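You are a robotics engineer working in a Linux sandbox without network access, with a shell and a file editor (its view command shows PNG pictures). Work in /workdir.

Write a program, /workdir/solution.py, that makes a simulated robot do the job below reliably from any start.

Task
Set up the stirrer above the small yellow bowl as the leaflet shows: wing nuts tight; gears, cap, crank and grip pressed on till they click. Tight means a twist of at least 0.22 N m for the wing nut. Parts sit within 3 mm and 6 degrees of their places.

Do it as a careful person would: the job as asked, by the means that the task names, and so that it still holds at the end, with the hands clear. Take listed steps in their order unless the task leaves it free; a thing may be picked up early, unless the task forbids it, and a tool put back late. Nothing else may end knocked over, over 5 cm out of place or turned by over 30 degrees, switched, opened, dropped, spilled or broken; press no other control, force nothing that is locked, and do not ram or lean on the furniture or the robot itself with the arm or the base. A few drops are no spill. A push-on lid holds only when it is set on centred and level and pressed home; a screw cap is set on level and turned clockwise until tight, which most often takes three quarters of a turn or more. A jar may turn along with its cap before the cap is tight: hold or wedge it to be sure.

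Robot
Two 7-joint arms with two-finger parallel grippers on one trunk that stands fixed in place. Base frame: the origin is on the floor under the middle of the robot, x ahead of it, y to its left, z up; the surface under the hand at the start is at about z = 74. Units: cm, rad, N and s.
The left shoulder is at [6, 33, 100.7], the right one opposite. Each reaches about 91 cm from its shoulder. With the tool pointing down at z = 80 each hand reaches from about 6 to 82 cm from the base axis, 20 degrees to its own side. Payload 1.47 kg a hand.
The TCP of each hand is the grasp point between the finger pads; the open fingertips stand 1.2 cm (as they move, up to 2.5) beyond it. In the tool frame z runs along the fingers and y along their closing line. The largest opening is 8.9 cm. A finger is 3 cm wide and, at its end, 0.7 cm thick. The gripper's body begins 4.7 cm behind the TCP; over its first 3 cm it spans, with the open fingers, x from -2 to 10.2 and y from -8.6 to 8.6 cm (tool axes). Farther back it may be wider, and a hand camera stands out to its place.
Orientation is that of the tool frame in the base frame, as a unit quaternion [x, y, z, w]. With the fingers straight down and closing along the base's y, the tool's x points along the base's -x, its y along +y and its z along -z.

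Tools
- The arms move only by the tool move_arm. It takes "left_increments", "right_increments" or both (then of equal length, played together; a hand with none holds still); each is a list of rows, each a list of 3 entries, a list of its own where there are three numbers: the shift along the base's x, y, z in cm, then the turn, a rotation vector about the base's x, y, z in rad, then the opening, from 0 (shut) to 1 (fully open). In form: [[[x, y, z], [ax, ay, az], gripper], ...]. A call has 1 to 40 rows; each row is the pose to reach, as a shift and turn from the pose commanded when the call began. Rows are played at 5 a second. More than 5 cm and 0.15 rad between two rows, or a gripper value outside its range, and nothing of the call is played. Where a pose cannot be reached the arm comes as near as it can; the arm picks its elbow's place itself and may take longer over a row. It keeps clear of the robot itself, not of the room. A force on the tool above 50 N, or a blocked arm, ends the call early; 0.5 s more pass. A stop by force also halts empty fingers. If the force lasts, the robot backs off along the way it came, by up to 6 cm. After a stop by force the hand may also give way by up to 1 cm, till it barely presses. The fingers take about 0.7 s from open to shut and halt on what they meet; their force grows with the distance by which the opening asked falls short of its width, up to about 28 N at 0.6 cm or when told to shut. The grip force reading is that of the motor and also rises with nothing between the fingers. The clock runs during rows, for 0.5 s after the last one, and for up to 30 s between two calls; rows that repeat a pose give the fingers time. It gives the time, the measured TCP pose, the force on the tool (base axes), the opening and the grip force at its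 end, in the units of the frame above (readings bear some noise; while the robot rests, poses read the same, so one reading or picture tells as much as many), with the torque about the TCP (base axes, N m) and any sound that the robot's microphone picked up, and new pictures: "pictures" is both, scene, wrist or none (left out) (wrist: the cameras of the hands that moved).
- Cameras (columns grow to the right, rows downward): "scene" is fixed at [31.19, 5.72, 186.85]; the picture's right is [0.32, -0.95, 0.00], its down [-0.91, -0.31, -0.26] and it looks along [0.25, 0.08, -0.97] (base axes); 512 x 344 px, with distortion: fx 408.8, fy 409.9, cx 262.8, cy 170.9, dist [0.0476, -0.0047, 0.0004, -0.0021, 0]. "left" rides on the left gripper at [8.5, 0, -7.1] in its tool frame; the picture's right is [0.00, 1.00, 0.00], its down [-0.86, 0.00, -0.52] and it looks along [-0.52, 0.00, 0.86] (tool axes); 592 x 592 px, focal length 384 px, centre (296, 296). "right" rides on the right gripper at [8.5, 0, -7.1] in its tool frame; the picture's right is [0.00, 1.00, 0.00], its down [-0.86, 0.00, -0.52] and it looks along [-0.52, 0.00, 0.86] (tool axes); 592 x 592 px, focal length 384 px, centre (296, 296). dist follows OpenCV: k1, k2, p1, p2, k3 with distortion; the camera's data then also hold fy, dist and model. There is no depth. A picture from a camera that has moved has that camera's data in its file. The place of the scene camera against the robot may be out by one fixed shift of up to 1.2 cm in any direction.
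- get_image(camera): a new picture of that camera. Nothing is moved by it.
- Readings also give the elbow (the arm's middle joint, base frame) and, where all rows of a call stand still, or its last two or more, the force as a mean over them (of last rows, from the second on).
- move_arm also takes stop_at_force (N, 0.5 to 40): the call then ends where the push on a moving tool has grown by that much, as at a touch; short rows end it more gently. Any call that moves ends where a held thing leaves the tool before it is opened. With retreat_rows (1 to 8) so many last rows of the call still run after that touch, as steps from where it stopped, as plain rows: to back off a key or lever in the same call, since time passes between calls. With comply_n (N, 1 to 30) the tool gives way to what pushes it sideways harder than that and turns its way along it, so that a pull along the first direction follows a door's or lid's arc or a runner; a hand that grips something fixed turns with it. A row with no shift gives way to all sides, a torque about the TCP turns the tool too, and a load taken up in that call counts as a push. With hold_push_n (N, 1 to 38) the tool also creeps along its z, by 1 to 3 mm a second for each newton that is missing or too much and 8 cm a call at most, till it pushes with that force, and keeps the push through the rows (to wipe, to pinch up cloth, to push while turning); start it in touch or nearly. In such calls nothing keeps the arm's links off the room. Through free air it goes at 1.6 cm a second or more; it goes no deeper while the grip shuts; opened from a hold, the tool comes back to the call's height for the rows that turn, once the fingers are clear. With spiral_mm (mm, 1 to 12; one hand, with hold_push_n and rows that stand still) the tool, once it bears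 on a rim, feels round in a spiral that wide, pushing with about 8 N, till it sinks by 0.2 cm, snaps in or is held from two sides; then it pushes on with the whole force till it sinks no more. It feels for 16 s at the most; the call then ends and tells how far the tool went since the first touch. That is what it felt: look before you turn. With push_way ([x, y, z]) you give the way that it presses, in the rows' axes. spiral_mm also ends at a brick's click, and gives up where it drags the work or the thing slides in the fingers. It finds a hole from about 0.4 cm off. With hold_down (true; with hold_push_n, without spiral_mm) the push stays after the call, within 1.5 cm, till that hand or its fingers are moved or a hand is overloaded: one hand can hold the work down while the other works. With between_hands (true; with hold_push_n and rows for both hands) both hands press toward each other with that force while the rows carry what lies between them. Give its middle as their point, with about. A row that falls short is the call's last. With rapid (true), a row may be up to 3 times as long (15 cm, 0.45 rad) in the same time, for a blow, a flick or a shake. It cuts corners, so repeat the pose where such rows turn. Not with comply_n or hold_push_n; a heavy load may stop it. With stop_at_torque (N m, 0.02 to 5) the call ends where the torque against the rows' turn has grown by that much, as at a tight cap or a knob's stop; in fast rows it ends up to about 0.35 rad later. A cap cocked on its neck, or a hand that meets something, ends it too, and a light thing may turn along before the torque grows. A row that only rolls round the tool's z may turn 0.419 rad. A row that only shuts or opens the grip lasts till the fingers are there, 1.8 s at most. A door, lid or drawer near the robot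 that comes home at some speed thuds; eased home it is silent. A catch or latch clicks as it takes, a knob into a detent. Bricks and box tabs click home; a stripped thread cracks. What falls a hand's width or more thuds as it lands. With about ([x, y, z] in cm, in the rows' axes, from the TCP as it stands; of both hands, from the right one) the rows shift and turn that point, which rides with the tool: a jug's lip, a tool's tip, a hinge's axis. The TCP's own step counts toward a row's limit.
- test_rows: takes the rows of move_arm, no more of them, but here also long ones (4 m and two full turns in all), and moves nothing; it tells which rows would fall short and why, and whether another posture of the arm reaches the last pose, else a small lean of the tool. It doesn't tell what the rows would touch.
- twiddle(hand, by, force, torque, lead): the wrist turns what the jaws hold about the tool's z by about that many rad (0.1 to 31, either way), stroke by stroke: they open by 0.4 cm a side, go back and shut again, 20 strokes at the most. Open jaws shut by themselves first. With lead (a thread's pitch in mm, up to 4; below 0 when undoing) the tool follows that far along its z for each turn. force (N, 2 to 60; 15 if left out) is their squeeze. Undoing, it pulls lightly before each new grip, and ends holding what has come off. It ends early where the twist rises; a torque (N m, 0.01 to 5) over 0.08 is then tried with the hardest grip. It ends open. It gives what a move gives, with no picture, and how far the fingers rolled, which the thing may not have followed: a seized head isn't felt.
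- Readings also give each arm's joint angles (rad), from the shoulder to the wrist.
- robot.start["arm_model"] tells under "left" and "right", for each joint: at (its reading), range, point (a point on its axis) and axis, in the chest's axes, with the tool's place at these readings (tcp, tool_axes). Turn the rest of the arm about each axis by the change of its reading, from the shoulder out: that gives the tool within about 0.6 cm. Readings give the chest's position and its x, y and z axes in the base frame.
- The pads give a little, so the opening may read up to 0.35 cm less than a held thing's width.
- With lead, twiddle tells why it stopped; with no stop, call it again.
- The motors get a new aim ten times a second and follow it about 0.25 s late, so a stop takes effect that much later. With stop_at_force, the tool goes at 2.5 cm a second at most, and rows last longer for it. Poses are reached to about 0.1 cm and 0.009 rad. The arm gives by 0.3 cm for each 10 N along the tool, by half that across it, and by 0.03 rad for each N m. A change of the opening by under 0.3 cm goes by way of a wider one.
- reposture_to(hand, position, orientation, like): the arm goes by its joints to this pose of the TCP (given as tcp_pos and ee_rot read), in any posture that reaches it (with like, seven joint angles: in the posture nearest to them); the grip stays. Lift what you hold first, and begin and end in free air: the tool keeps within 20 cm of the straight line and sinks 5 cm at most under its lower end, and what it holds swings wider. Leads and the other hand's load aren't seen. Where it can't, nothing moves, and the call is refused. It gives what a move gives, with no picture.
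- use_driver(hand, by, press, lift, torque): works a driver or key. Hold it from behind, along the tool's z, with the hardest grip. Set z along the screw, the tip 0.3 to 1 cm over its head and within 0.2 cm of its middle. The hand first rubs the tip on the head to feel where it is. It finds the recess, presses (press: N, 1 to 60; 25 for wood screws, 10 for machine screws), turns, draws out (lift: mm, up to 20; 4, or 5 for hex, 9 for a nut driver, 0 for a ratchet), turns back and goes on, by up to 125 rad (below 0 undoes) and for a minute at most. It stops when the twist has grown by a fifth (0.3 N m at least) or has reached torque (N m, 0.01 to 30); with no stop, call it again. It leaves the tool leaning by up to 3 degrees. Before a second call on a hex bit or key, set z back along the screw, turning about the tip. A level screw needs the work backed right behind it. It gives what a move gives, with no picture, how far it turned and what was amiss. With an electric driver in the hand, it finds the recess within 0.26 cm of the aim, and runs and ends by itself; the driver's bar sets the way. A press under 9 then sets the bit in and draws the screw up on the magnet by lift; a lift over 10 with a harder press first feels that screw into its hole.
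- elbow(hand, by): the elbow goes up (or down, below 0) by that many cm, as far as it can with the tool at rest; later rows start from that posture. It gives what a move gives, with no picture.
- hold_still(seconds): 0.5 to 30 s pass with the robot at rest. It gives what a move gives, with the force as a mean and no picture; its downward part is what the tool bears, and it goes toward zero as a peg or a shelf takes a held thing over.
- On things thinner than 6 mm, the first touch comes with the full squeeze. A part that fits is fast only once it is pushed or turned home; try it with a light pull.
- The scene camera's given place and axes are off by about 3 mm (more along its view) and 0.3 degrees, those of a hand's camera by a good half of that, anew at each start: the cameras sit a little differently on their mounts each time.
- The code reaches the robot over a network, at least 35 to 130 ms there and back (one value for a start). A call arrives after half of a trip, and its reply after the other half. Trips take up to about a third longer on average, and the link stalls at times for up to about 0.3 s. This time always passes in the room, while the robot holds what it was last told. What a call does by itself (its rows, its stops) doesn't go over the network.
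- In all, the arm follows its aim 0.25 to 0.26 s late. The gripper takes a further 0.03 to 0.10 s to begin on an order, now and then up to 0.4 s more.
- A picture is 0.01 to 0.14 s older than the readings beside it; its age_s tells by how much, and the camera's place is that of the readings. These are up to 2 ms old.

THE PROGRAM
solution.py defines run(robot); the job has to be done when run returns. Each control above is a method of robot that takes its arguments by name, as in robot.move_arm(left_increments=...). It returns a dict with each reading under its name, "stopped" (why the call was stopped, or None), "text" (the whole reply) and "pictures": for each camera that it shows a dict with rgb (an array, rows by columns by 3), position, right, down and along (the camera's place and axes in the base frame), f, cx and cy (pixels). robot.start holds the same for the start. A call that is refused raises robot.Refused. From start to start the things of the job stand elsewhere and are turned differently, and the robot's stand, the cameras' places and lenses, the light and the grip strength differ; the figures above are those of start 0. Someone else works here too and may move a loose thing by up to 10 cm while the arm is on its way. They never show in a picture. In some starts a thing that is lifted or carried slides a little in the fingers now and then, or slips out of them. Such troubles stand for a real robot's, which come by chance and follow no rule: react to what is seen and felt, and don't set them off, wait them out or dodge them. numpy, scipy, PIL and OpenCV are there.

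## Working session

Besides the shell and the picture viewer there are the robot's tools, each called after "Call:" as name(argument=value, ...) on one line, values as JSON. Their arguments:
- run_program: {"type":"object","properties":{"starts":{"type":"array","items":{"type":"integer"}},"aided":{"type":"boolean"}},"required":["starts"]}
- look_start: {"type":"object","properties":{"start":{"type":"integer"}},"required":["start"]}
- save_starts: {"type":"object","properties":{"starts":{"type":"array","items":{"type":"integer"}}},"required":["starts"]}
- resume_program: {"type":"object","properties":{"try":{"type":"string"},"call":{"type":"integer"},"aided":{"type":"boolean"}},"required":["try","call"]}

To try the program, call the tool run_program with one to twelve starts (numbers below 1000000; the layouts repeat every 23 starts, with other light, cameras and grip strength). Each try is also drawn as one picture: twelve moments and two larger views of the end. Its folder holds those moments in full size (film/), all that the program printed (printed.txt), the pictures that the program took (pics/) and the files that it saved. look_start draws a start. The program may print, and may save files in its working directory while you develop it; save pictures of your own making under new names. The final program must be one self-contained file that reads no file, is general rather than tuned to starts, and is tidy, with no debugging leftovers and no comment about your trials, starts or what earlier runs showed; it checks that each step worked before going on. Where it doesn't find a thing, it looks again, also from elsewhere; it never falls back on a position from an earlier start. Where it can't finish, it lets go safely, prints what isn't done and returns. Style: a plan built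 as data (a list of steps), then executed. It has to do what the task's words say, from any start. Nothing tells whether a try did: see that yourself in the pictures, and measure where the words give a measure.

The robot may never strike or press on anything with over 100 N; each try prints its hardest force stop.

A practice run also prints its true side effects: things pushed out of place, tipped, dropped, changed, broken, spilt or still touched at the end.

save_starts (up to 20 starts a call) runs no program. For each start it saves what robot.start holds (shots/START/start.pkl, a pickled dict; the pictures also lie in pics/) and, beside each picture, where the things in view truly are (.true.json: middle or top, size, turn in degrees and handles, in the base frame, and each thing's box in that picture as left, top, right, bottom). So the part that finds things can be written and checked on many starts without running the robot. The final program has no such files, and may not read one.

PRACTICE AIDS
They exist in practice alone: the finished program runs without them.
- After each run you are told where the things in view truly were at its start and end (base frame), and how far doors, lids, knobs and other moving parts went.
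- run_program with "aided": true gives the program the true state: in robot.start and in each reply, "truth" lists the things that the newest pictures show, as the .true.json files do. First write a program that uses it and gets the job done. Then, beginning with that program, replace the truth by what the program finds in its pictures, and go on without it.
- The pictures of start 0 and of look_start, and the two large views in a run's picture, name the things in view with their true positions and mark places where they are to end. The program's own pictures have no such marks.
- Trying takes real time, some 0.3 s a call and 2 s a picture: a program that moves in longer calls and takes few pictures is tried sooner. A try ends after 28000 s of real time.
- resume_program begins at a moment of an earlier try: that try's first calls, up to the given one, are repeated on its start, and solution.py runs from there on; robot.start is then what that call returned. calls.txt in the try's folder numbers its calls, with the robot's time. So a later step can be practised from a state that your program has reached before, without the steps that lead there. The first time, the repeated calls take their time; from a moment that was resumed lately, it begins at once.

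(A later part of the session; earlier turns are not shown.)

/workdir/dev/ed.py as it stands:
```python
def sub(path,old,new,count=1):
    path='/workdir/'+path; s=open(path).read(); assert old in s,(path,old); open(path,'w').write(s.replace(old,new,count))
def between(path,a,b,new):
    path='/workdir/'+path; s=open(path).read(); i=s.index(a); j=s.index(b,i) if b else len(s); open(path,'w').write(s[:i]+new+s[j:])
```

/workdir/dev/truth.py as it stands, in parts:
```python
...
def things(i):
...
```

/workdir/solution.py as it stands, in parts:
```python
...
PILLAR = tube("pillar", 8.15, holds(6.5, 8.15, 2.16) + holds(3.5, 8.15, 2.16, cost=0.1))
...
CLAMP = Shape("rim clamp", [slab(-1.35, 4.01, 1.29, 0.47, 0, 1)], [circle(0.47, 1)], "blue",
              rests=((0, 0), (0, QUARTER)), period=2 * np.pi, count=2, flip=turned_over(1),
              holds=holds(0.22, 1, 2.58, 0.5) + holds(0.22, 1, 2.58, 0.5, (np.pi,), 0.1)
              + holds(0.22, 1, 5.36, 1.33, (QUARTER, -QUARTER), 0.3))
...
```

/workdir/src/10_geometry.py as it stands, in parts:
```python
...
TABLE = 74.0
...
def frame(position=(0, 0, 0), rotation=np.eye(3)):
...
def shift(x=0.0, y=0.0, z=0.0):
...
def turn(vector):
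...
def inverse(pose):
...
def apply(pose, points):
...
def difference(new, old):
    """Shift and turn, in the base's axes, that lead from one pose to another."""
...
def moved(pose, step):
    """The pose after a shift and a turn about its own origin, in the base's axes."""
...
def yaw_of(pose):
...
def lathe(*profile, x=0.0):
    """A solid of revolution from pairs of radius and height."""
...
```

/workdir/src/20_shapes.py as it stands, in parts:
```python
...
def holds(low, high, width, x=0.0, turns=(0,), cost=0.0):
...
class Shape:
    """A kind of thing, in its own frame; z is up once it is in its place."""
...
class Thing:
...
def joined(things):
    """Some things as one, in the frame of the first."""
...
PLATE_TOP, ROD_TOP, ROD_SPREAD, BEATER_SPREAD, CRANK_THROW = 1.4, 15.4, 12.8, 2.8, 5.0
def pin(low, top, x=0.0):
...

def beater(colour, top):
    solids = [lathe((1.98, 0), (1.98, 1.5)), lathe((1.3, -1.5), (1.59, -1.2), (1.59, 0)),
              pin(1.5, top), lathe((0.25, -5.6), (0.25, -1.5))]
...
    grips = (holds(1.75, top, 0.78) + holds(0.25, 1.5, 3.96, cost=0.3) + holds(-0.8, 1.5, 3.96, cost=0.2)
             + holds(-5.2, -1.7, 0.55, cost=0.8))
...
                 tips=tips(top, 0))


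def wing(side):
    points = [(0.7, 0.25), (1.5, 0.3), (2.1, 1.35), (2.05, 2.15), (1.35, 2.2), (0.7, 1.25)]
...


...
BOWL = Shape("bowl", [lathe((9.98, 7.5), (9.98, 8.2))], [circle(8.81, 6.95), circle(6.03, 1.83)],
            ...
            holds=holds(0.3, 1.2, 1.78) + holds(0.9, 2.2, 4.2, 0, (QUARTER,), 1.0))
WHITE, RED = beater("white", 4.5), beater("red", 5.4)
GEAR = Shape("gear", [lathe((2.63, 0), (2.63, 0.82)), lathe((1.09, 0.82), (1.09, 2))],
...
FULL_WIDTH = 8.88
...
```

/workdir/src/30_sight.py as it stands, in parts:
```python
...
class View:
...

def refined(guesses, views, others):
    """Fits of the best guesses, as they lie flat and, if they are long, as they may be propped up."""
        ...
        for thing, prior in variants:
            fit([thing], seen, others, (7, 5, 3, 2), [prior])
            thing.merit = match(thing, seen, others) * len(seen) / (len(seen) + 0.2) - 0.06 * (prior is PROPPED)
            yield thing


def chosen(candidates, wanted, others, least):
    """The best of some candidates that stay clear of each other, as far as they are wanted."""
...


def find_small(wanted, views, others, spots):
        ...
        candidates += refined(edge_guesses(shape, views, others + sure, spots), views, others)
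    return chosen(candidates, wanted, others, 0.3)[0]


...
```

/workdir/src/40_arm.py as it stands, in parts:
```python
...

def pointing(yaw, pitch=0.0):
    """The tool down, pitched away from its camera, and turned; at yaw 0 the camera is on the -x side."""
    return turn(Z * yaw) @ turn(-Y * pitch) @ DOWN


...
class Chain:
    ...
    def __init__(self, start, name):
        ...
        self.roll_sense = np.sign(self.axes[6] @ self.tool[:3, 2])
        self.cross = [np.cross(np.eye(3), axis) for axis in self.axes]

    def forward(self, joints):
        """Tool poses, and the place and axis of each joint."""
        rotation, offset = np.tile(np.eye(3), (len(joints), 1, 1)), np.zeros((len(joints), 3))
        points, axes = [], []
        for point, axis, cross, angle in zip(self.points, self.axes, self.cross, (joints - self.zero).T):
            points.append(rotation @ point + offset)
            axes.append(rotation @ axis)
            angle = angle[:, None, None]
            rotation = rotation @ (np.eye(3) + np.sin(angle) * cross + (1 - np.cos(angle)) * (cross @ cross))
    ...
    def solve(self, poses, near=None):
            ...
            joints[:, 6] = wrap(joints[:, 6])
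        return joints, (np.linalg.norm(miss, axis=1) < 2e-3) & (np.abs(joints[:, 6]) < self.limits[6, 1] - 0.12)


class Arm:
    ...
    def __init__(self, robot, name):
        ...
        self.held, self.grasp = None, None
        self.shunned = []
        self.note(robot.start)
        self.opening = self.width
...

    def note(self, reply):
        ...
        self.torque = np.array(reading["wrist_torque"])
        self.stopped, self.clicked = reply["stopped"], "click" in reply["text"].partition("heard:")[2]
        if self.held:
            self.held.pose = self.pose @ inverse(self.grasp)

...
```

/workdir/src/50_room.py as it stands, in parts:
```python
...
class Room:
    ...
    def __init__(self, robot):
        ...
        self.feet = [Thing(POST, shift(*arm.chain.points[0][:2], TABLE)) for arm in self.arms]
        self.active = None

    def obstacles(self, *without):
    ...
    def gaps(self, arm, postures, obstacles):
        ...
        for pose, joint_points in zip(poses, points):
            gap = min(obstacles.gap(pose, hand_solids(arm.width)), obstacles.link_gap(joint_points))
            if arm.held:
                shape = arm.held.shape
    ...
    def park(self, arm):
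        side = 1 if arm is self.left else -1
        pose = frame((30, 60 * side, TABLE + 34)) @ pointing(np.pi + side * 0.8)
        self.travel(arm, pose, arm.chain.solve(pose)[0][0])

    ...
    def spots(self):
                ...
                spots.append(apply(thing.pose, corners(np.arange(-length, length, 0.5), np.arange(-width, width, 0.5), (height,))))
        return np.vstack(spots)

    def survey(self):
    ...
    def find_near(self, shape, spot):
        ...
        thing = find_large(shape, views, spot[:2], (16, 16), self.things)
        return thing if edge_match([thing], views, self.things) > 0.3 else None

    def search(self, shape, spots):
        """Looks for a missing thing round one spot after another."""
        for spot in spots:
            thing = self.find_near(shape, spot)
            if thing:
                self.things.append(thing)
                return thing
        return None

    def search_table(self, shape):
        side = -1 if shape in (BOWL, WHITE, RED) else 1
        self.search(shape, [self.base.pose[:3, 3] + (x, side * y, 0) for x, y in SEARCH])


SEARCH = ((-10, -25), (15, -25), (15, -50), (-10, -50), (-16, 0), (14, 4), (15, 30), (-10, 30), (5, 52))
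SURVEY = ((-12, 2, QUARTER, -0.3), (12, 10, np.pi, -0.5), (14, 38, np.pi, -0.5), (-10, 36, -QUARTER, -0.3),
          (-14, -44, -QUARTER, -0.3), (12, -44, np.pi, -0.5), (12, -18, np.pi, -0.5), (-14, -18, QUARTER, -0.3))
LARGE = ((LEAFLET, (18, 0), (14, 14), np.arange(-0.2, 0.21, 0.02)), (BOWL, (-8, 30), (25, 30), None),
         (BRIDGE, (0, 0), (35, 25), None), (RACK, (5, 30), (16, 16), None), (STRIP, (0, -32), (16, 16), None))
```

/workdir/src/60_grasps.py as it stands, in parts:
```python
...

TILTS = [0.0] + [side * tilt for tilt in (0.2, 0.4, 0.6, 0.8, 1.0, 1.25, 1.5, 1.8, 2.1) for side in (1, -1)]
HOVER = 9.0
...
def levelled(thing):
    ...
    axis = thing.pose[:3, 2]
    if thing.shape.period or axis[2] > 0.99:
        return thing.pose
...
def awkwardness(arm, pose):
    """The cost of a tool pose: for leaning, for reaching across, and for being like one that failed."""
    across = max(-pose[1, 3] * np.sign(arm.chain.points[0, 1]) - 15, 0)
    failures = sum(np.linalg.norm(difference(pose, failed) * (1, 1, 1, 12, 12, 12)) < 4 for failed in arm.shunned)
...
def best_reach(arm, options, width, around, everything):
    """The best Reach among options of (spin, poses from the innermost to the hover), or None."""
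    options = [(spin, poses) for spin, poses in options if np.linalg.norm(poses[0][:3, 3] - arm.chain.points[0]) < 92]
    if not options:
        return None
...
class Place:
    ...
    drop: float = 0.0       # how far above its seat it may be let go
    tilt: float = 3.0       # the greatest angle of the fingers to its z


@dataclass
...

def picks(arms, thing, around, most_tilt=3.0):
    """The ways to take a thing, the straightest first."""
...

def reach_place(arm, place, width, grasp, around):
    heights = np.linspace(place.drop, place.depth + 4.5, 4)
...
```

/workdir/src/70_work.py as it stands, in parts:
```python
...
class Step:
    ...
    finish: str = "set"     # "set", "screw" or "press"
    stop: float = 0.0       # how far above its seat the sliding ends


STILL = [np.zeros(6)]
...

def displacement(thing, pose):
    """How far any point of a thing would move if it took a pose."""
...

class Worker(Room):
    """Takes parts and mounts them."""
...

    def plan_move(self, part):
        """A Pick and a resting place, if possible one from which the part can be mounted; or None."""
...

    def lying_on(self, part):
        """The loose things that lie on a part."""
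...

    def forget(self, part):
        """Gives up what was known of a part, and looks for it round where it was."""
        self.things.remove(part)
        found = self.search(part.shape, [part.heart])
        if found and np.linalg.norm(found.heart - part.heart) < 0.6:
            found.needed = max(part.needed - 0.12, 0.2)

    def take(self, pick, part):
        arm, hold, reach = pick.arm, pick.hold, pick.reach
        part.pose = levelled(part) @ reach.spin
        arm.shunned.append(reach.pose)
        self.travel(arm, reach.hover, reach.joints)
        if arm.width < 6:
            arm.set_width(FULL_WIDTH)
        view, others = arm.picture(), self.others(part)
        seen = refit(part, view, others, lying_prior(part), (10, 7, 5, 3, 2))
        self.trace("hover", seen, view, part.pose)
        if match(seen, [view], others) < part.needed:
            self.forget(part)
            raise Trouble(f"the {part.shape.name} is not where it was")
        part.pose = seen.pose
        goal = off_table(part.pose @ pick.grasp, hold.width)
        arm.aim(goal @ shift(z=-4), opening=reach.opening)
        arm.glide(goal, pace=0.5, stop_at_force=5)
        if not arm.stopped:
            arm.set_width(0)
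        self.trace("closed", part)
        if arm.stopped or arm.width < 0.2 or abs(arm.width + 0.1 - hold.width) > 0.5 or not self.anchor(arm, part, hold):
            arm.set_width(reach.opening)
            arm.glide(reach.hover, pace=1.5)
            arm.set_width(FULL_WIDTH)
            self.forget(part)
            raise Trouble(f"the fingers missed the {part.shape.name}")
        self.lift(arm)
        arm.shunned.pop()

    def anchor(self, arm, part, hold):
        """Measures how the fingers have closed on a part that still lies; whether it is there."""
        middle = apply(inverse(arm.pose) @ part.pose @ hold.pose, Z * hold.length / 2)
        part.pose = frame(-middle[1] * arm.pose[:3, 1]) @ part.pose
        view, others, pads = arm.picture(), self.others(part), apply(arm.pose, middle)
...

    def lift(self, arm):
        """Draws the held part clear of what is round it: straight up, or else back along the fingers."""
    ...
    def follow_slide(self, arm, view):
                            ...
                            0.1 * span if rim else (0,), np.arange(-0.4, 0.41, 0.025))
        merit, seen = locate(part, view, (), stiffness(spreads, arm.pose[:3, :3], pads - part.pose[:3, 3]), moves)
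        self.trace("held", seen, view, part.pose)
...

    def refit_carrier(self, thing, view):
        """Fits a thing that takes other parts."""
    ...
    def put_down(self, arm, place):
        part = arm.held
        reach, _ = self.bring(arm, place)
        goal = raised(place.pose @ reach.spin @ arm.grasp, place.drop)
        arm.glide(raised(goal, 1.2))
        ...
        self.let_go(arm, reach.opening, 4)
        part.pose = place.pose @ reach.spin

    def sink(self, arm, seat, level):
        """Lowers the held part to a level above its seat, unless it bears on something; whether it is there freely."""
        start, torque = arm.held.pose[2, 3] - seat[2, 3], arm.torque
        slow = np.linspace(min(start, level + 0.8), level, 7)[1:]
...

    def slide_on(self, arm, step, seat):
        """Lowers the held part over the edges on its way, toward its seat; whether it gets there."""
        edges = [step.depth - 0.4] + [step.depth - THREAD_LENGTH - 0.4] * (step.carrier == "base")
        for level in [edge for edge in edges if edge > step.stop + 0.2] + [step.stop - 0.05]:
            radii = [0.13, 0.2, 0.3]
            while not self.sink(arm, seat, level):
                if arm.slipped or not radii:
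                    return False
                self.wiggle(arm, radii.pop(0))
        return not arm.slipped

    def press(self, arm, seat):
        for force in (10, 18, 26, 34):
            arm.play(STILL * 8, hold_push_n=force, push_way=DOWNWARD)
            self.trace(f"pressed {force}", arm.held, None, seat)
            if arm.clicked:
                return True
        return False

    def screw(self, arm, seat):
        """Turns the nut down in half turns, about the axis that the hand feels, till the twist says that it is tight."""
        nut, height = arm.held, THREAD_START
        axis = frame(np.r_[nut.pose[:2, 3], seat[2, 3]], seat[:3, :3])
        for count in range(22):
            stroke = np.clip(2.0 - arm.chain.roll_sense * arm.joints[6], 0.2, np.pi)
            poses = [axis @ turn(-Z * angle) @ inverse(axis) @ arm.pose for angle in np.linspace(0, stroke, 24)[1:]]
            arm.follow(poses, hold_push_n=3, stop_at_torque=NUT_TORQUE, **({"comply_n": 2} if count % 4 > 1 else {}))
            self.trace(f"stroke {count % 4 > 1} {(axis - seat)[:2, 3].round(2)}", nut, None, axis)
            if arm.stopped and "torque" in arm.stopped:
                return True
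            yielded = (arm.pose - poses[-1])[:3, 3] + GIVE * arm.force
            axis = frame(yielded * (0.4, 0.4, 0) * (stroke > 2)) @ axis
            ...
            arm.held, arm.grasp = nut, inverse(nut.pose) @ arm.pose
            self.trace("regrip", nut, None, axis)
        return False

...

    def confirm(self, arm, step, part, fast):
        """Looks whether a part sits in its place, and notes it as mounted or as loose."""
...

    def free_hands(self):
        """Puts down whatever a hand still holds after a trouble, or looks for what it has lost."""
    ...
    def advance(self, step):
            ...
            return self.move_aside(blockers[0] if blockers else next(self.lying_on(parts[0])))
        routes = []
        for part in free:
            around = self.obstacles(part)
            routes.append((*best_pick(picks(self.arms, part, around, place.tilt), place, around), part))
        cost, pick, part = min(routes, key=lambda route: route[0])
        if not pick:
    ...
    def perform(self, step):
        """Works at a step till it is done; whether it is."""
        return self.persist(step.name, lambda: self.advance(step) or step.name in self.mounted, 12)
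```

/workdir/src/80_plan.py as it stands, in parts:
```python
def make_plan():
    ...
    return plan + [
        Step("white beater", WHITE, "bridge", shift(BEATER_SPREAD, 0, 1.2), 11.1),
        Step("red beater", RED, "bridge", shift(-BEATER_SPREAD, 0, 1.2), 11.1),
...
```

```bash
cd /workdir; cat > /tmp/e3.py <<'E'
from ed import *
S='src/20_shapes.py'
between(S,'def beater(','def wing','''def beater(colour, top):
    solids = [lathe((1.96, 0), (1.96, 1.4)), lathe((1.35, -1.4), (1.59, -1.15), (1.59, 0)),
              pin(1.4, top), lathe((0.23, -5.6), (0.23, -1.4))]
    cage = lathe((0.3, -11.1), (1.1, -10.1), (1.3, -7), (0.25, -5.6))
    grips = (holds(1.65, top, 0.78) + holds(0.25, 1.4, 3.96, cost=0.3) + holds(-0.8, 1.4, 3.96, cost=0.2)
             + holds(-5.2, -1.6, 0.55, cost=1.0))
    return Shape(colour + " beater", solids, [], colour, 2, ((1.485, 0), (0, 0)), wires=[cage], holds=grips,
                 tips=tips(top, 0))


''')
sub(S,'beater("white", 4.5), beater("red", 5.4)','beater("white", 4.38), beater("red", 5.28)')
S='src/30_sight.py'
sub(S,'''            fit([thing], seen, others, (7, 5, 3, 2), [prior])
''','''            fit([thing], seen, others, (7, 5, 3, 2), [prior])
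            if prior is PROPPED:
                thing.pose = shift(z=max(TABLE - apply(thing.pose, shape.points)[:, 2].min(), 0)) @ thing.pose
                fit([thing], seen, others, (3, 2))
''')

S='src/40_arm.py'
sub(S,'''

def pointing(''','''PARKED = np.array([30, 60, TABLE + 34])     # the left hand's place of rest; the right one's is opposite


def pointing(''')
sub(S,'''        self.cross = [np.cross(np.eye(3), axis) for axis in self.axes]
''','''        self.cross = [np.cross(np.eye(3), axis) for axis in self.axes]
        self.side = np.sign(self.points[0, 1])

    def elbow_room(self, joint_points):
        """How much nearer the elbow and the wrist might come to the other arm as it rests, seen from above."""
        shoulder, hand = self.points[0, :2] * (1, -1), PARKED[:2] * (1, -self.side)
        points = joint_points[..., 3:, :2] - shoulder
        along = np.clip(points @ (hand - shoulder) / np.sum((hand - shoulder) ** 2), 0, 1)
        return np.linalg.norm(points - along[..., None] * (hand - shoulder), axis=-1).min(-1) - 21
''')
sub(S,'''        return joints, (np.linalg.norm(miss, axis=1) < 2e-3) & (np.abs(joints[:, 6]) < self.limits[6, 1] - 0.12)''',
'''        within = (np.linalg.norm(miss, axis=1) < 2e-3) & (np.abs(joints[:, 6]) < self.limits[6, 1] - 0.12)
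        return joints, within & (self.elbow_room(points) > 3)''')
sub(S,'''        self.shunned = []
''','''        self.shunned, self.snapped = [], False
''')
sub(S,'''        self.stopped, self.clicked = reply["stopped"], "click" in reply["text"].partition("heard:")[2]
''','''        self.stopped = reply["stopped"]
        self.snapped |= any(sound in reply["text"].partition("heard:")[2] for sound in ("snap", "click"))
''')
S='src/50_room.py'
sub(S,'''obstacles.link_gap(joint_points))
            if arm.held:''','''obstacles.link_gap(joint_points),
                      arm.chain.elbow_room(joint_points))
            if arm.held:''')
between(S,'        side = 1 if arm is self.left','        self.travel(arm, pose, arm.chain','''        pose = frame(PARKED * (1, arm.chain.side, 1)) @ pointing(np.pi + 0.8 * arm.chain.side)
''')
between(S,'    def search(self','SEARCH =','''    def search(self, shape, spots):
        """Looks for a missing thing round one spot after another, till it is sure of it."""
        best = None
        for spot in spots:
            thing = self.find_near(shape, spot)
            if thing and (not best or thing.merit > best.merit):
                best = thing
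            if best and best.merit > SURE:
                break
        self.things += [best] if best else []
        return best

    def search_table(self, shape):
        side = -1 if shape in (BOWL, WHITE, RED) else 1
        self.search(shape, [self.base.pose[:3, 3] + (x, side * y, 0) for x, y in SEARCH])


''')
sub(S,'''        return thing if edge_match([thing], views, self.things) > 0.3 else None''','''        thing.merit = match(thing, views, self.things)
        return thing if thing.merit > 0.3 else None''')
sub(S,'''        return np.vstack(spots)
''','''        spots = np.vstack(spots)
        for phantom in self.phantoms:
            spots = spots[np.linalg.norm((spots - phantom)[:, :2], axis=1) > 2.5]
        return spots
''')
sub(S,"        self.active = None\n","        self.active, self.phantoms = None, []\n")

S='src/60_grasps.py'
sub(S,"1.25, 1.5, 1.8, 2.1) for side in (1, -1)]","1.25, 1.5, 1.8, 2.05, 2.3, 2.7) for side in (1, -1)] + [np.pi]")
sub(S,"if thing.shape.period or axis[2] > 0.99:","if thing.shape.period or abs(axis[2]) > 0.99:")
sub(S,"across = max(-pose[1, 3] * np.sign(arm.chain.points[0, 1]) - 15, 0)","across = max(-pose[1, 3] * arm.chain.side - 15, 0)")
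sub(S,'''    options = [(spin, poses) for spin, poses in options if np.linalg.norm(poses[0][:3, 3] - arm.chain.points[0]) < 92]
''','''    body = np.vstack([solid.points for solid in HAND_BODY])
    options = [(spin, poses) for spin, poses in options if np.linalg.norm(poses[0][:3, 3] - arm.chain.points[0]) < 92
               and apply(poses[0], body)[:, 2].min() > TABLE]
''')
between(S,'def picks(','def reach_place','''def picks(arms, thing, around, most_tilt=np.pi, most_cost=np.inf):
    """The ways to take a thing, the straightest first."""
    for tilt, hold, arm in itertools.product(TILTS, thing.shape.holds, arms):
        pick = abs(tilt) <= most_tilt and hold.cost < most_cost and pick_at(arm, thing, hold, tilt, around)
        if pick:
            yield pick


''')

S='src/80_plan.py'
between(S,'        Step("white beater"',None,'''        Step("white beater", WHITE, "bridge", shift(BEATER_SPREAD, 0, 1.2), 11.1, stop=0.2, enough=1.65),
        Step("red beater", RED, "bridge", shift(-BEATER_SPREAD, 0, 1.2), 11.1, stop=0.2, enough=1.65),
        Step("left gear", GEAR, "white beater", shift(z=1.4), 2.98, "press", 0.5),
        Step("right gear", GEAR, "red beater", shift(z=1.4), 3.88, "press", 0.5),
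        Step("crank", CRANK, "red beater", shift(z=3.4) @ turn(Z * np.pi), 1.88, "press", 0.5),
        Step("cap", CAP, "white beater", shift(z=3.4), 0.98, "press", 0.5),
        Step("grip", GRIP, "crank", shift(CRANK_THROW, 0, 2.8), 1.45, "press", 0.5)]


''')

S='src/70_work.py'
sub(S,'''    stop: float = 0.0       # how far above its seat the sliding ends
''','''    stop: float = 0.0       # how far above its seat the sliding ends
    enough: float = 0.0     # from how far above its seat it falls home by itself
''')
sub(S,'''def displacement(thing, pose):''','''def squared(part, hold, tool):
    """The pose of a part once the pads have centred its hold between them and turned it into their plane."""
    across, line = tool[:3, 1], part.pose @ hold.pose
    middle = apply(line, Z * hold.length / 2)
    spin = np.cross(across, line[:3, 2]) * (across @ line[:3, 2]) * (part.shape is not BOWL)
    return frame(middle - across * (across @ (middle - tool[:3, 3]))) @ turn(spin) @ frame(-middle) @ part.pose


def tipped(shape):
    """Ways to let go of a thing from which it may fall into its first rest, the least tipped first."""
    pitch, roll = shape.rests[0]
    ways = ((1, 0), (-1, 0), (0, 1), (0, -1)) if shape.period else ((1, 0),)
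    return [(pitch + angle * a, roll + angle * b) for angle in (0.5, 0.9, 1.2) for a, b in ways]


def displacement(thing, pose):''')
between(S,'    def plan_move','    def lying_on','''    def route(self, part, step, around, ahead, good=0.0):
        """The cost and the Pick of the best way from where a part lies straight to its place."""
        place = self.place_for(step)
        return best_pick(picks(self.arms, part, around, place.tilt, 1.0), place, ahead, good)

    def plan_move(self, part):
        """A Pick and a resting place, if possible one from which the part can be mounted; or None."""
        around, step, shape = self.obstacles(part), self.next_step(part.shape), part.shape
        candidates = sorted(picks(self.arms, part, around), key=lambda pick: pick.cost)
        ahead, fallback = Obstacles(self.site(step)), None
        present = min(shape.rests, key=lambda rest: np.linalg.norm((resting(shape, rest, 0) - levelled(part))[2, :3]))
        for rest in dict.fromkeys([shape.rests[0], present]) if candidates else ():
            for stop in itertools.islice(self.resting_places(part, rest), 24):
                pick = best_pick(candidates[:24], stop, around, 2.5)[1]
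                if pick:
                    fallback = fallback or (pick, stop)
                    if self.route(Thing(shape, stop.pose), step, around, ahead, 3.0)[0] < 3.0:
                        return pick, stop
        if candidates and part.pose[2, 2] < 0.5 and not shape.wires:
            for rest, drop in itertools.product(tipped(shape), (0.0, 1.5, 3.0)):
                for stop in itertools.islice(self.resting_places(part, rest), 16):
                    stop.drop, stop.steady = drop, False
                    pick = best_pick(sorted(candidates, key=lambda pick: steepness(stop.pose @ pick.grasp))[:6], stop, around, 9)[1]
                    if pick:
                        return pick, stop
        return fallback

''')
between(S,'    def forget','    def lift','''    def forget(self, part):
        """Gives up what was known of a part, and looks for it round where it was."""
        self.things.remove(part)
        if part.doubts > 2:
            self.phantoms.append(part.heart)
        found = self.search(part.shape, [part.heart])
        if found and np.linalg.norm(found.heart - part.heart) < 0.6:
            found.doubts = part.doubts + 1

    def take(self, pick, part):
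        arm, hold, reach = pick.arm, pick.hold, pick.reach
        part.pose = levelled(part) @ reach.spin
        arm.shunned.append(reach.pose)
        self.travel(arm, reach.hover, reach.joints)
        if arm.width < 6:
            arm.set_width(FULL_WIDTH)
        view, others, span = arm.picture(), self.others(part), np.linspace(-1, 1, 13)
        moves = moves_about(part.heart, np.eye(6)[[0, 1, 5]], span, span, 0.2 * span[::3])
        seen = locate(part, view, others, FLAT, moves)[1]
        self.trace("hover", seen, view, part.pose)
        if match(seen, [view], others) < SURE - 0.1 * part.doubts:
            self.forget(part)
            raise Trouble(f"the {part.shape.name} is not where it was")
        part.pose = seen.pose
        goal = off_table(part.pose @ pick.grasp, hold.width)
        arm.aim(goal @ shift(z=-4), opening=reach.opening)
        arm.glide(goal, pace=0.5, stop_at_force=5)
        if not arm.stopped:
            arm.set_width(0)
        self.trace("closed", part)
        if arm.stopped or arm.width < 0.2 or abs(arm.width + 0.1 - hold.width) > 0.5 or not self.anchor(arm, part, hold):
            arm.set_width(reach.opening)
            arm.glide(reach.hover, pace=1.5)
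            arm.set_width(FULL_WIDTH)
            self.forget(part)
            raise Trouble(f"the fingers missed the {part.shape.name}")
        self.lift(arm)
        arm.shunned.pop()

    def anchor(self, arm, part, hold):
        """Measures how the fingers have closed on a part that still lies; whether it is there."""
        part.pose = squared(part, hold, arm.pose)
        view, others, span = arm.picture(), self.others(part), np.linspace(-1, 1, 11)
        pads, axes = apply(part.pose @ hold.pose, Z * hold.length / 2), part.pose[:3, :3]
        if part.shape is BOWL:
            shifts, turns = (0.15, 0.15, 0.1), (0.03, 0.03, 0.05)
            moves = moves_about(pads, in_hand_ways(arm.pose)[1:], 0.5 * span, 0.1 * span, 0.1 * span)
        else:
            shifts, turns = (0.1, 0.1, 0.01), (0.001, 0.001, 0.05)
            moves = moves_about(pads, [*np.eye(6)[:2], (0, 0, 0, *axes[:, 2])], 0.3 * span, 0.3 * span,
                                0.15 * span * bool(part.shape.period))
        lever = pads - part.pose[:3, 3]
        prior = stiffness((*shifts, 9, 9, 9), lever=lever) + stiffness((9, 9, 9, *turns), axes, lever)
        merit, seen = locate(part, view, others, prior, moves)
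        self.trace("anchor", seen, view, part.pose)
        if merit > 0.3:
            part.pose = seen.pose
        if merit > 0.3 - 0.1 * part.doubts or part.shape.colour and colour_match(part, view) > 0.4:
            arm.held, arm.grasp = part, inverse(part.pose) @ arm.pose
        return arm.held is part

''')
between(S,'''        merit, seen = locate(part, view, (), stiffness(spreads, arm''','    def refit_carrier','''        axes, lever = arm.pose[:3, :3], pads - part.pose[:3, 3]
        merit, seen = locate(part, view, (), stiffness(spreads, axes, lever), moves)
        steady = refit(part, view, (), stiffness((0.04, 0.02, 0.04, 0.001, 0.001, 0.003), axes, lever), (3, 2, 2))
        if merit < max(0.3, edge_match([steady], [view]) + 0.1 * (not rim)):
            seen = steady
        self.trace("held", seen, view, part.pose)
        part.pose, arm.grasp = seen.pose, inverse(seen.pose) @ arm.pose

    def follow_stirrer(self, view):
        """Takes account of how the stirrer has been shifted; whether the view leaves no doubt that it is there."""
        parts = list(self.mounted.values())
        whole, others = joined(parts), [thing for thing in self.things if thing not in parts]
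        if len(outline(whole, view, others)[0]) < 120:
            return True
        span = np.linspace(-1, 1, 15)
        moves = moves_about(whole.pose[:3, 3], np.eye(6)[[0, 1, 5]], 1.4 * span, 1.4 * span, 0.1 * span)
        merit, seen = locate(whole, view, others, stiffness((0.15, 0.15, 0.002, 0.0002, 0.0002, 0.01)), moves)
        self.trace(f"stirrer {merit:.2f} {len(outline(whole, view, others)[0])} {difference(seen.pose, self.base.pose)[[0, 1, 2, 5]].round(2)}")
        if merit > 0.25:
            self.move_along(self.base, seen.pose)
        return merit > 0.2

''')
between(S,'def displacement','class Worker','')
sub(S,'''        part.pose = place.pose @ reach.spin

''','''        part.pose = place.pose @ reach.spin
        if not place.steady:
            self.forget(part)

''')
between(S,'    def slide_on','    def screw','''    def slide_on(self, arm, step, seat):
        """Lowers the held part over the edges on its way, toward its seat; whether it gets there."""
        edges = [step.depth - 0.4] + [step.depth - THREAD_LENGTH - 0.4] * (step.carrier == "base")
        for level in [edge for edge in edges if edge > step.stop + 0.2] + [step.stop - 0.05]:
            radii = [0.13, 0.2, 0.3]
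            while not self.sink(arm, seat, level) and not arm.snapped:
                if arm.slipped or not radii:
                    return False
                if arm.held.pose[2, 3] - seat[2, 3] < step.enough:
                    return True
                if step.finish == "press":
                    radii.pop(0)
                    arm.play(STILL * 2, hold_push_n=9, spiral_mm=4, push_way=DOWNWARD)
                    self.trace("spiral", arm.held, None, seat)
                    if arm.snapped:
                        return True
                else:
                    self.wiggle(arm, radii.pop(0))
        return not arm.slipped

    def press(self, arm, seat):
        """Pushes the held part down, harder and harder, till it snaps home; whether it does."""
        for force in (10, 16, 22, 28):
            if not arm.snapped and not arm.slipped:
                arm.play(STILL * 6, hold_push_n=force, push_way=DOWNWARD)
                self.trace(f"pressed {force}", arm.held, None, seat)
        return arm.snapped

''')
sub(S,''', **({"comply_n": 2} if count % 4 > 1 else {}))
            self.trace(f"stroke {count % 4 > 1} {(axis - seat)[:2, 3].round(2)}", nut, None, axis)
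            if arm.stopped and "torque" in arm.stopped:
                return True
''',''')
            self.trace("stroke", nut, None, axis)
            if arm.stopped and "torque" in arm.stopped and nut.pose[2, 3] < seat[2, 3] + 0.25:
                return True
''')
sub(S,"for count in range(22):","for _ in range(22):")
sub(S,'''            self.trace("regrip", nut, None, axis)
''','')
sub(S,'''        part = arm.held
        for _ in range(2):
''','''        part, arm.snapped = arm.held, False
        for _ in range(2):
''')
between(S,'    def confirm','    def free_hands','''    def glances(self, arm, spot):
        """Pictures of a spot: from where the hand is, if it points down, and then from two sides."""
        if steepness(arm.pose) < 0.85:
            yield arm.picture()
        for more in 0, 1.6:
            view = self.look(arm, spot, 24, yaw_of(arm.pose @ DOWN) + more, -0.3)
            if view:
                yield view

    def seen_at(self, step, part, seat, views):
        """A part as some views show it at its seat, or caught on the way there."""
        others, play, fits = self.others(part), 0.3 if step.shape is BOWL else 0.1, []
        for height in 0, 1.2, max(step.depth - THREAD_LENGTH, 0.5), step.depth:
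            seen = Thing(step.shape, raised(seat, height))
            fit([seen], views, others, (8, 6, 4, 3, 2, 2), [stiffness((play, play, 0.1, 0.02, 0.02, 0.2))])
            seen.pose = seen.pose if step.shape.period else nearest_spin(seen.pose, seat)
            seen.merit = match(seen, views, others) + 0.1 * (height == 0)
            fits.append(seen)
        return max(fits, key=lambda seen: seen.merit)

    def confirm(self, arm, step, part, fast):
        """Looks whether a part sits in its place, and notes it as mounted or as loose."""
        carrier, views, seen = self.mounted[step.carrier], [], None
        for view in self.glances(arm, part.heart):
            views.append(view)
            self.follow_stirrer(view)
            seat = carrier.pose @ step.seat
            seat = nearest_spin(seat, part.pose) if step.finish == "screw" else seat
            seen = self.seen_at(step, part, seat, views)
            self.trace("mounted", seen, view, seat)
            error = difference(seen.pose, seat)
            seated = seen.merit > 0.45 and max(np.linalg.norm(error[:2]), abs(error[2]), 3 * np.linalg.norm(error[3:5])) < 0.23
            if fast and (seated or step.finish != "set"):
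                part.pose = moved(seat, error * (1, 1, 0, 0, 0, 1) * seated)
                part.carrier, self.mounted[step.name] = carrier, part
                for thing in carrier, part:
                    if thing.shape.tips:
                        self.refit_carrier(thing, view)
                return
        if seen and seen.merit > 0.5:
            part.pose = seen.pose
        else:
            self.forget(part)
        raise Trouble(f"the {step.name} is not home")

''')
between(S,'        routes = []\n','        cost, pick, part = min','''        routes = []
        for part in free:
            around = self.obstacles(part)
            routes.append((*self.route(part, step, around, around), part))
''')
sub(S,"step.name in self.mounted, 12)","step.name in self.mounted, 16)")
S='src/60_grasps.py'
sub(S,'''    tilt: float = 3.0       # the greatest angle of the fingers to its z
''','''    tilt: float = 3.0       # the greatest angle of the fingers to its z
    steady: bool = True     # whether it stays as it is let go
''')
E
PYTHONPATH=dev python /tmp/e3.py; grep -n "needed\|lying_prior\|clicked" src/*.py dev/x_*.py; export OMP_NUM_THREADS=1 OPENBLAS_NUM_THREADS=1; (timeout 570 python dev/t_det.py 0 2 4 6 8 10 12 14 16 18 20 22 > /tmp/a.txt 2>&1 &  timeout 570 python dev/t_det.py 15 1 3 5 7 9 11 13 17 19 21 > /tmp/b.txt 2>&1; wait); cat /tmp/a.txt /tmp/b.txt
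```

```text
src/70_work.py:520:        """Mounts a step's part, or does the next thing that is needed for that."""
0 27s n=21 wi48 wi47 gr44
2 25s n=21 wi55 wi54 !red beater[ 0.31 -0.08  0.06]
4 23s n=21 wi52 wi51
6 86s n=21 ge52 wh48L85 wi36 wi36 !white beater[-0.33  0.37 -0.62]
8 26s n=21 
10 22s n=21 cr67L90 wi51 wi49
12 85s n=21 wi53 wi33L90 !red beater[-0.24  0.06 -0.58] !wing nut[14.63 26.88 -0.  ]
14 81s n=21 cr70L90 re53L85 wh50L89 wi46 wi40 !white beater[-0.15  0.08  0.52]
16 21s n=21 wi51 wi48
18 27s n=21 wi50 wi48
20 80s n=21 wh54L85 wi52 wi48 !long pillar[ 0.28  0.19 -1.02] !white beater[-0.28  0.06 -0.24]
15 31s n=21 wi55 wh50L85
1 22s n=21 pi79L90 re54L85 wh52L86 wi51 wi50
3 24s n=21 re61L85 wi49 wi45
5 27s n=21 cr70L90 wi48 wi43
7 27s n=21 wi54
9 22s n=21 wi55
11 28s n=21 wi55
13 24s n=21 wi50
17 25s n=21 pi79L90 wi53 wi45 !white beater[0.31 0.09 0.08]
19 22s n=21 wi54
21 30s n=21 cr68L90 wh55L85 wi48 !red beater[-0.14 -0.28  0.02] !white beater[ 0.09  0.36 -0.62]
```

```bash
cd /workdir; cat > /tmp/e4.py <<'E'
from ed import *
S='src/30_sight.py'
between(S,'def refined','def chosen','''def judged(thing, views, others, prior=FLAT):
    """Fits a thing to the views that show it, and notes how well they agree."""
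    views = showing(thing, views, others)
    fit([thing], views, others, (7, 5, 3, 2), [prior])
    thing.merit = match(thing, views, others) * len(views) / (len(views) + 0.2)
    return thing


def refined(guesses, views, others):
    """Fits of the best guesses, as they lie flat and, if they are long and that is poor, as they may lean."""
    tried = []
    for _, guess in sorted(guesses, key=lambda guess: -guess[0]):
        shape, axis, seen = guess.shape, guess.pose[:3, 2], showing(guess, views, others)
        if sum(other.shape is shape and np.linalg.norm(guess.heart - other.heart) < 0.8 and axis @ other.pose[:3, 2] > 0.95
               for other in tried) >= 2:
            continue
        tried.append(guess)
        flat = judged(Thing(shape, guess.pose), seen, others)
        yield flat
        if shape is CLAMP or abs(axis[2]) < 0.5 and shape in (CAP, GRIP):
            yield judged(reversed_thing(guess), seen, others)
        if len(seen) > 1 and flat.merit < SURE and shape in (RED, WHITE, CRANK, PILLAR):
            leaning = Thing(shape, guess.pose)
            settle(leaning, seen)
            judged(leaning, seen, others, PROPPED).merit -= 0.1 if leaning.cloud[:, 2].min() > TABLE - 0.3 else 1
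            yield leaning


def draped(thing, others):
    """The thing as it would lie on the low things under it."""
    ground = np.vstack([(0, 0, TABLE)] + [other.cloud for other in others])
    ground, cloud = ground[ground[:, 2] < TABLE + 2.5], thing.cloud
    gaps, nearest = cKDTree(ground[:, :2]).query(cloud[:, :2], 12)
    sunk = np.where(gaps < 0.4, ground[nearest, 2], TABLE).max(1) - cloud[:, 2]
    level = thing.pose[:3, 2] * (1, 1, 0)
    tips = np.linspace(-0.3, 0.3, 41) * (np.linalg.norm(level) > 0.9 and thing.shape.radius > 3)
    lifts = (sunk - np.outer(tips, (cloud - cloud.mean(0)) @ level)).max(1)
    change = frame(cloud.mean(0) + Z * lifts.min()) @ turn(np.cross(level, Z) * tips[lifts.argmin()]) @ frame(-cloud.mean(0))
    return Thing(thing.shape, change @ thing.pose)


''')
sub(S,'''    return chosen(candidates, wanted, others, 0.3)[0]
''','''    found = chosen(candidates, wanted, others, 0.3)[0]
    for k, thing in enumerate(found):
        rest = others + found[:k] + found[k + 1:]
        lifted = draped(thing, rest)
        if lifted.cloud[:, 2].mean() > thing.cloud[:, 2].mean() + 0.2:
            found[k] = max(judged(thing, views, rest), judged(lifted, views, rest), key=lambda seen: seen.merit)
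    return found
''')
E
PYTHONPATH=dev python /tmp/e4.py; export OMP_NUM_THREADS=1 OPENBLAS_NUM_THREADS=1; (timeout 570 python dev/t_det.py 2 6 8 12 17 11 > /tmp/a.txt 2>&1 &  timeout 570 python dev/t_det.py 14 20 21 3 1 15 > /tmp/b.txt 2>&1; wait); cat /tmp/a.txt /tmp/b.txt
```

```text
2 24s n=21 wi55 wi54 re53 !red beater[ 0.31 -0.09  0.06]
6 83s n=21 ge52 wh50L92 wi36 wi36 !white beater[-0.12  0.19 -0.17]
8 24s n=21 
12 81s n=21 wi53 wi33L90 !red beater[-0.2   0.08 -0.58] !wing nut[14.63 26.88 -0.  ]
17 24s n=21 pi80L90 wi53 wi45 !white beater[0.31 0.09 0.08]
11 24s n=21 wi55
14 84s n=21 cr70L90 re53L85 wh50L85 wi46 wi40
20 83s n=21 wh54L85 wi52 wi48 !white beater[-0.28  0.06 -0.24]
21 25s n=21 cr68L90 wh56L94 wi48 !red beater[-0.14 -0.28  0.02]
3 22s n=21 wi49 wi45
1 21s n=21 pi79L90 re54L85 wi51 wi50 wh48L86
15 29s n=21 wi55
```

```bash
cd /workdir; ls; ls dev src runs | head -150; wc -l src/*.py
```

```text
dev
pics
runs
shots
solution.py
src
src_old1
src_old2
src_old3
src_old4
start0
dev:
all.py
base.py
build.sh
camtools.py
col.py
crop.py
ed.py
kin.py
lg.sh
lib0.py
lib1.py
load.py
m1.py
m10.py
m11.py
m12.py
m1b.py
m2.py
m3.py
m4.py
m5.py
m6.py
m7.py
m8.py
m9.py
map.py
ortho.py
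pos.pkl
rests.py
show.py
t_bias.py
t_det.py
t_grp.py
t_loc.py
t_pin.py
t_pin2.py
t_plan.py
t_tab.py
truth.py
v1.py
v2.py
v3.py
v4.py
v_det.py
x_1.py
x_survey.py
x_trace.py

runs:
003_start0
004_start8
005_start8
006_start8
007_start8
008_start0
008_start1
008_start2
008_start6
009_start10
009_start11
009_start12
009_start13
009_start14
009_start17
009_start21
009_start3
009_start4
009_start5
009_start7
009_start9
010_start2
010_start3
010_start4
010_start7
011_start10
011_start7
012_start10
013_start11
013_start3
013_start4
013_start7
014_start15
014_start16
014_start18
014_start19
014_start20
014_start22
014_start4
014_start7
014_start8
015_start18
016_start18
017_start16
018_start15
018_start16
018_start18
018_start19
018_start22
018_start4
018_start7
018_start8

src:
00_head.py
10_geometry.py
20_shapes.py
30_sight.py
40_arm.py
50_room.py
60_grasps.py
70_work.py
80_plan.py
    12 src/00_head.py
   125 src/10_geometry.py
   199 src/20_shapes.py
   508 src/30_sight.py
   176 src/40_arm.py
   241 src/50_room.py
   173 src/60_grasps.py
   571 src/70_work.py
    22 src/80_plan.py
  2027 total
```

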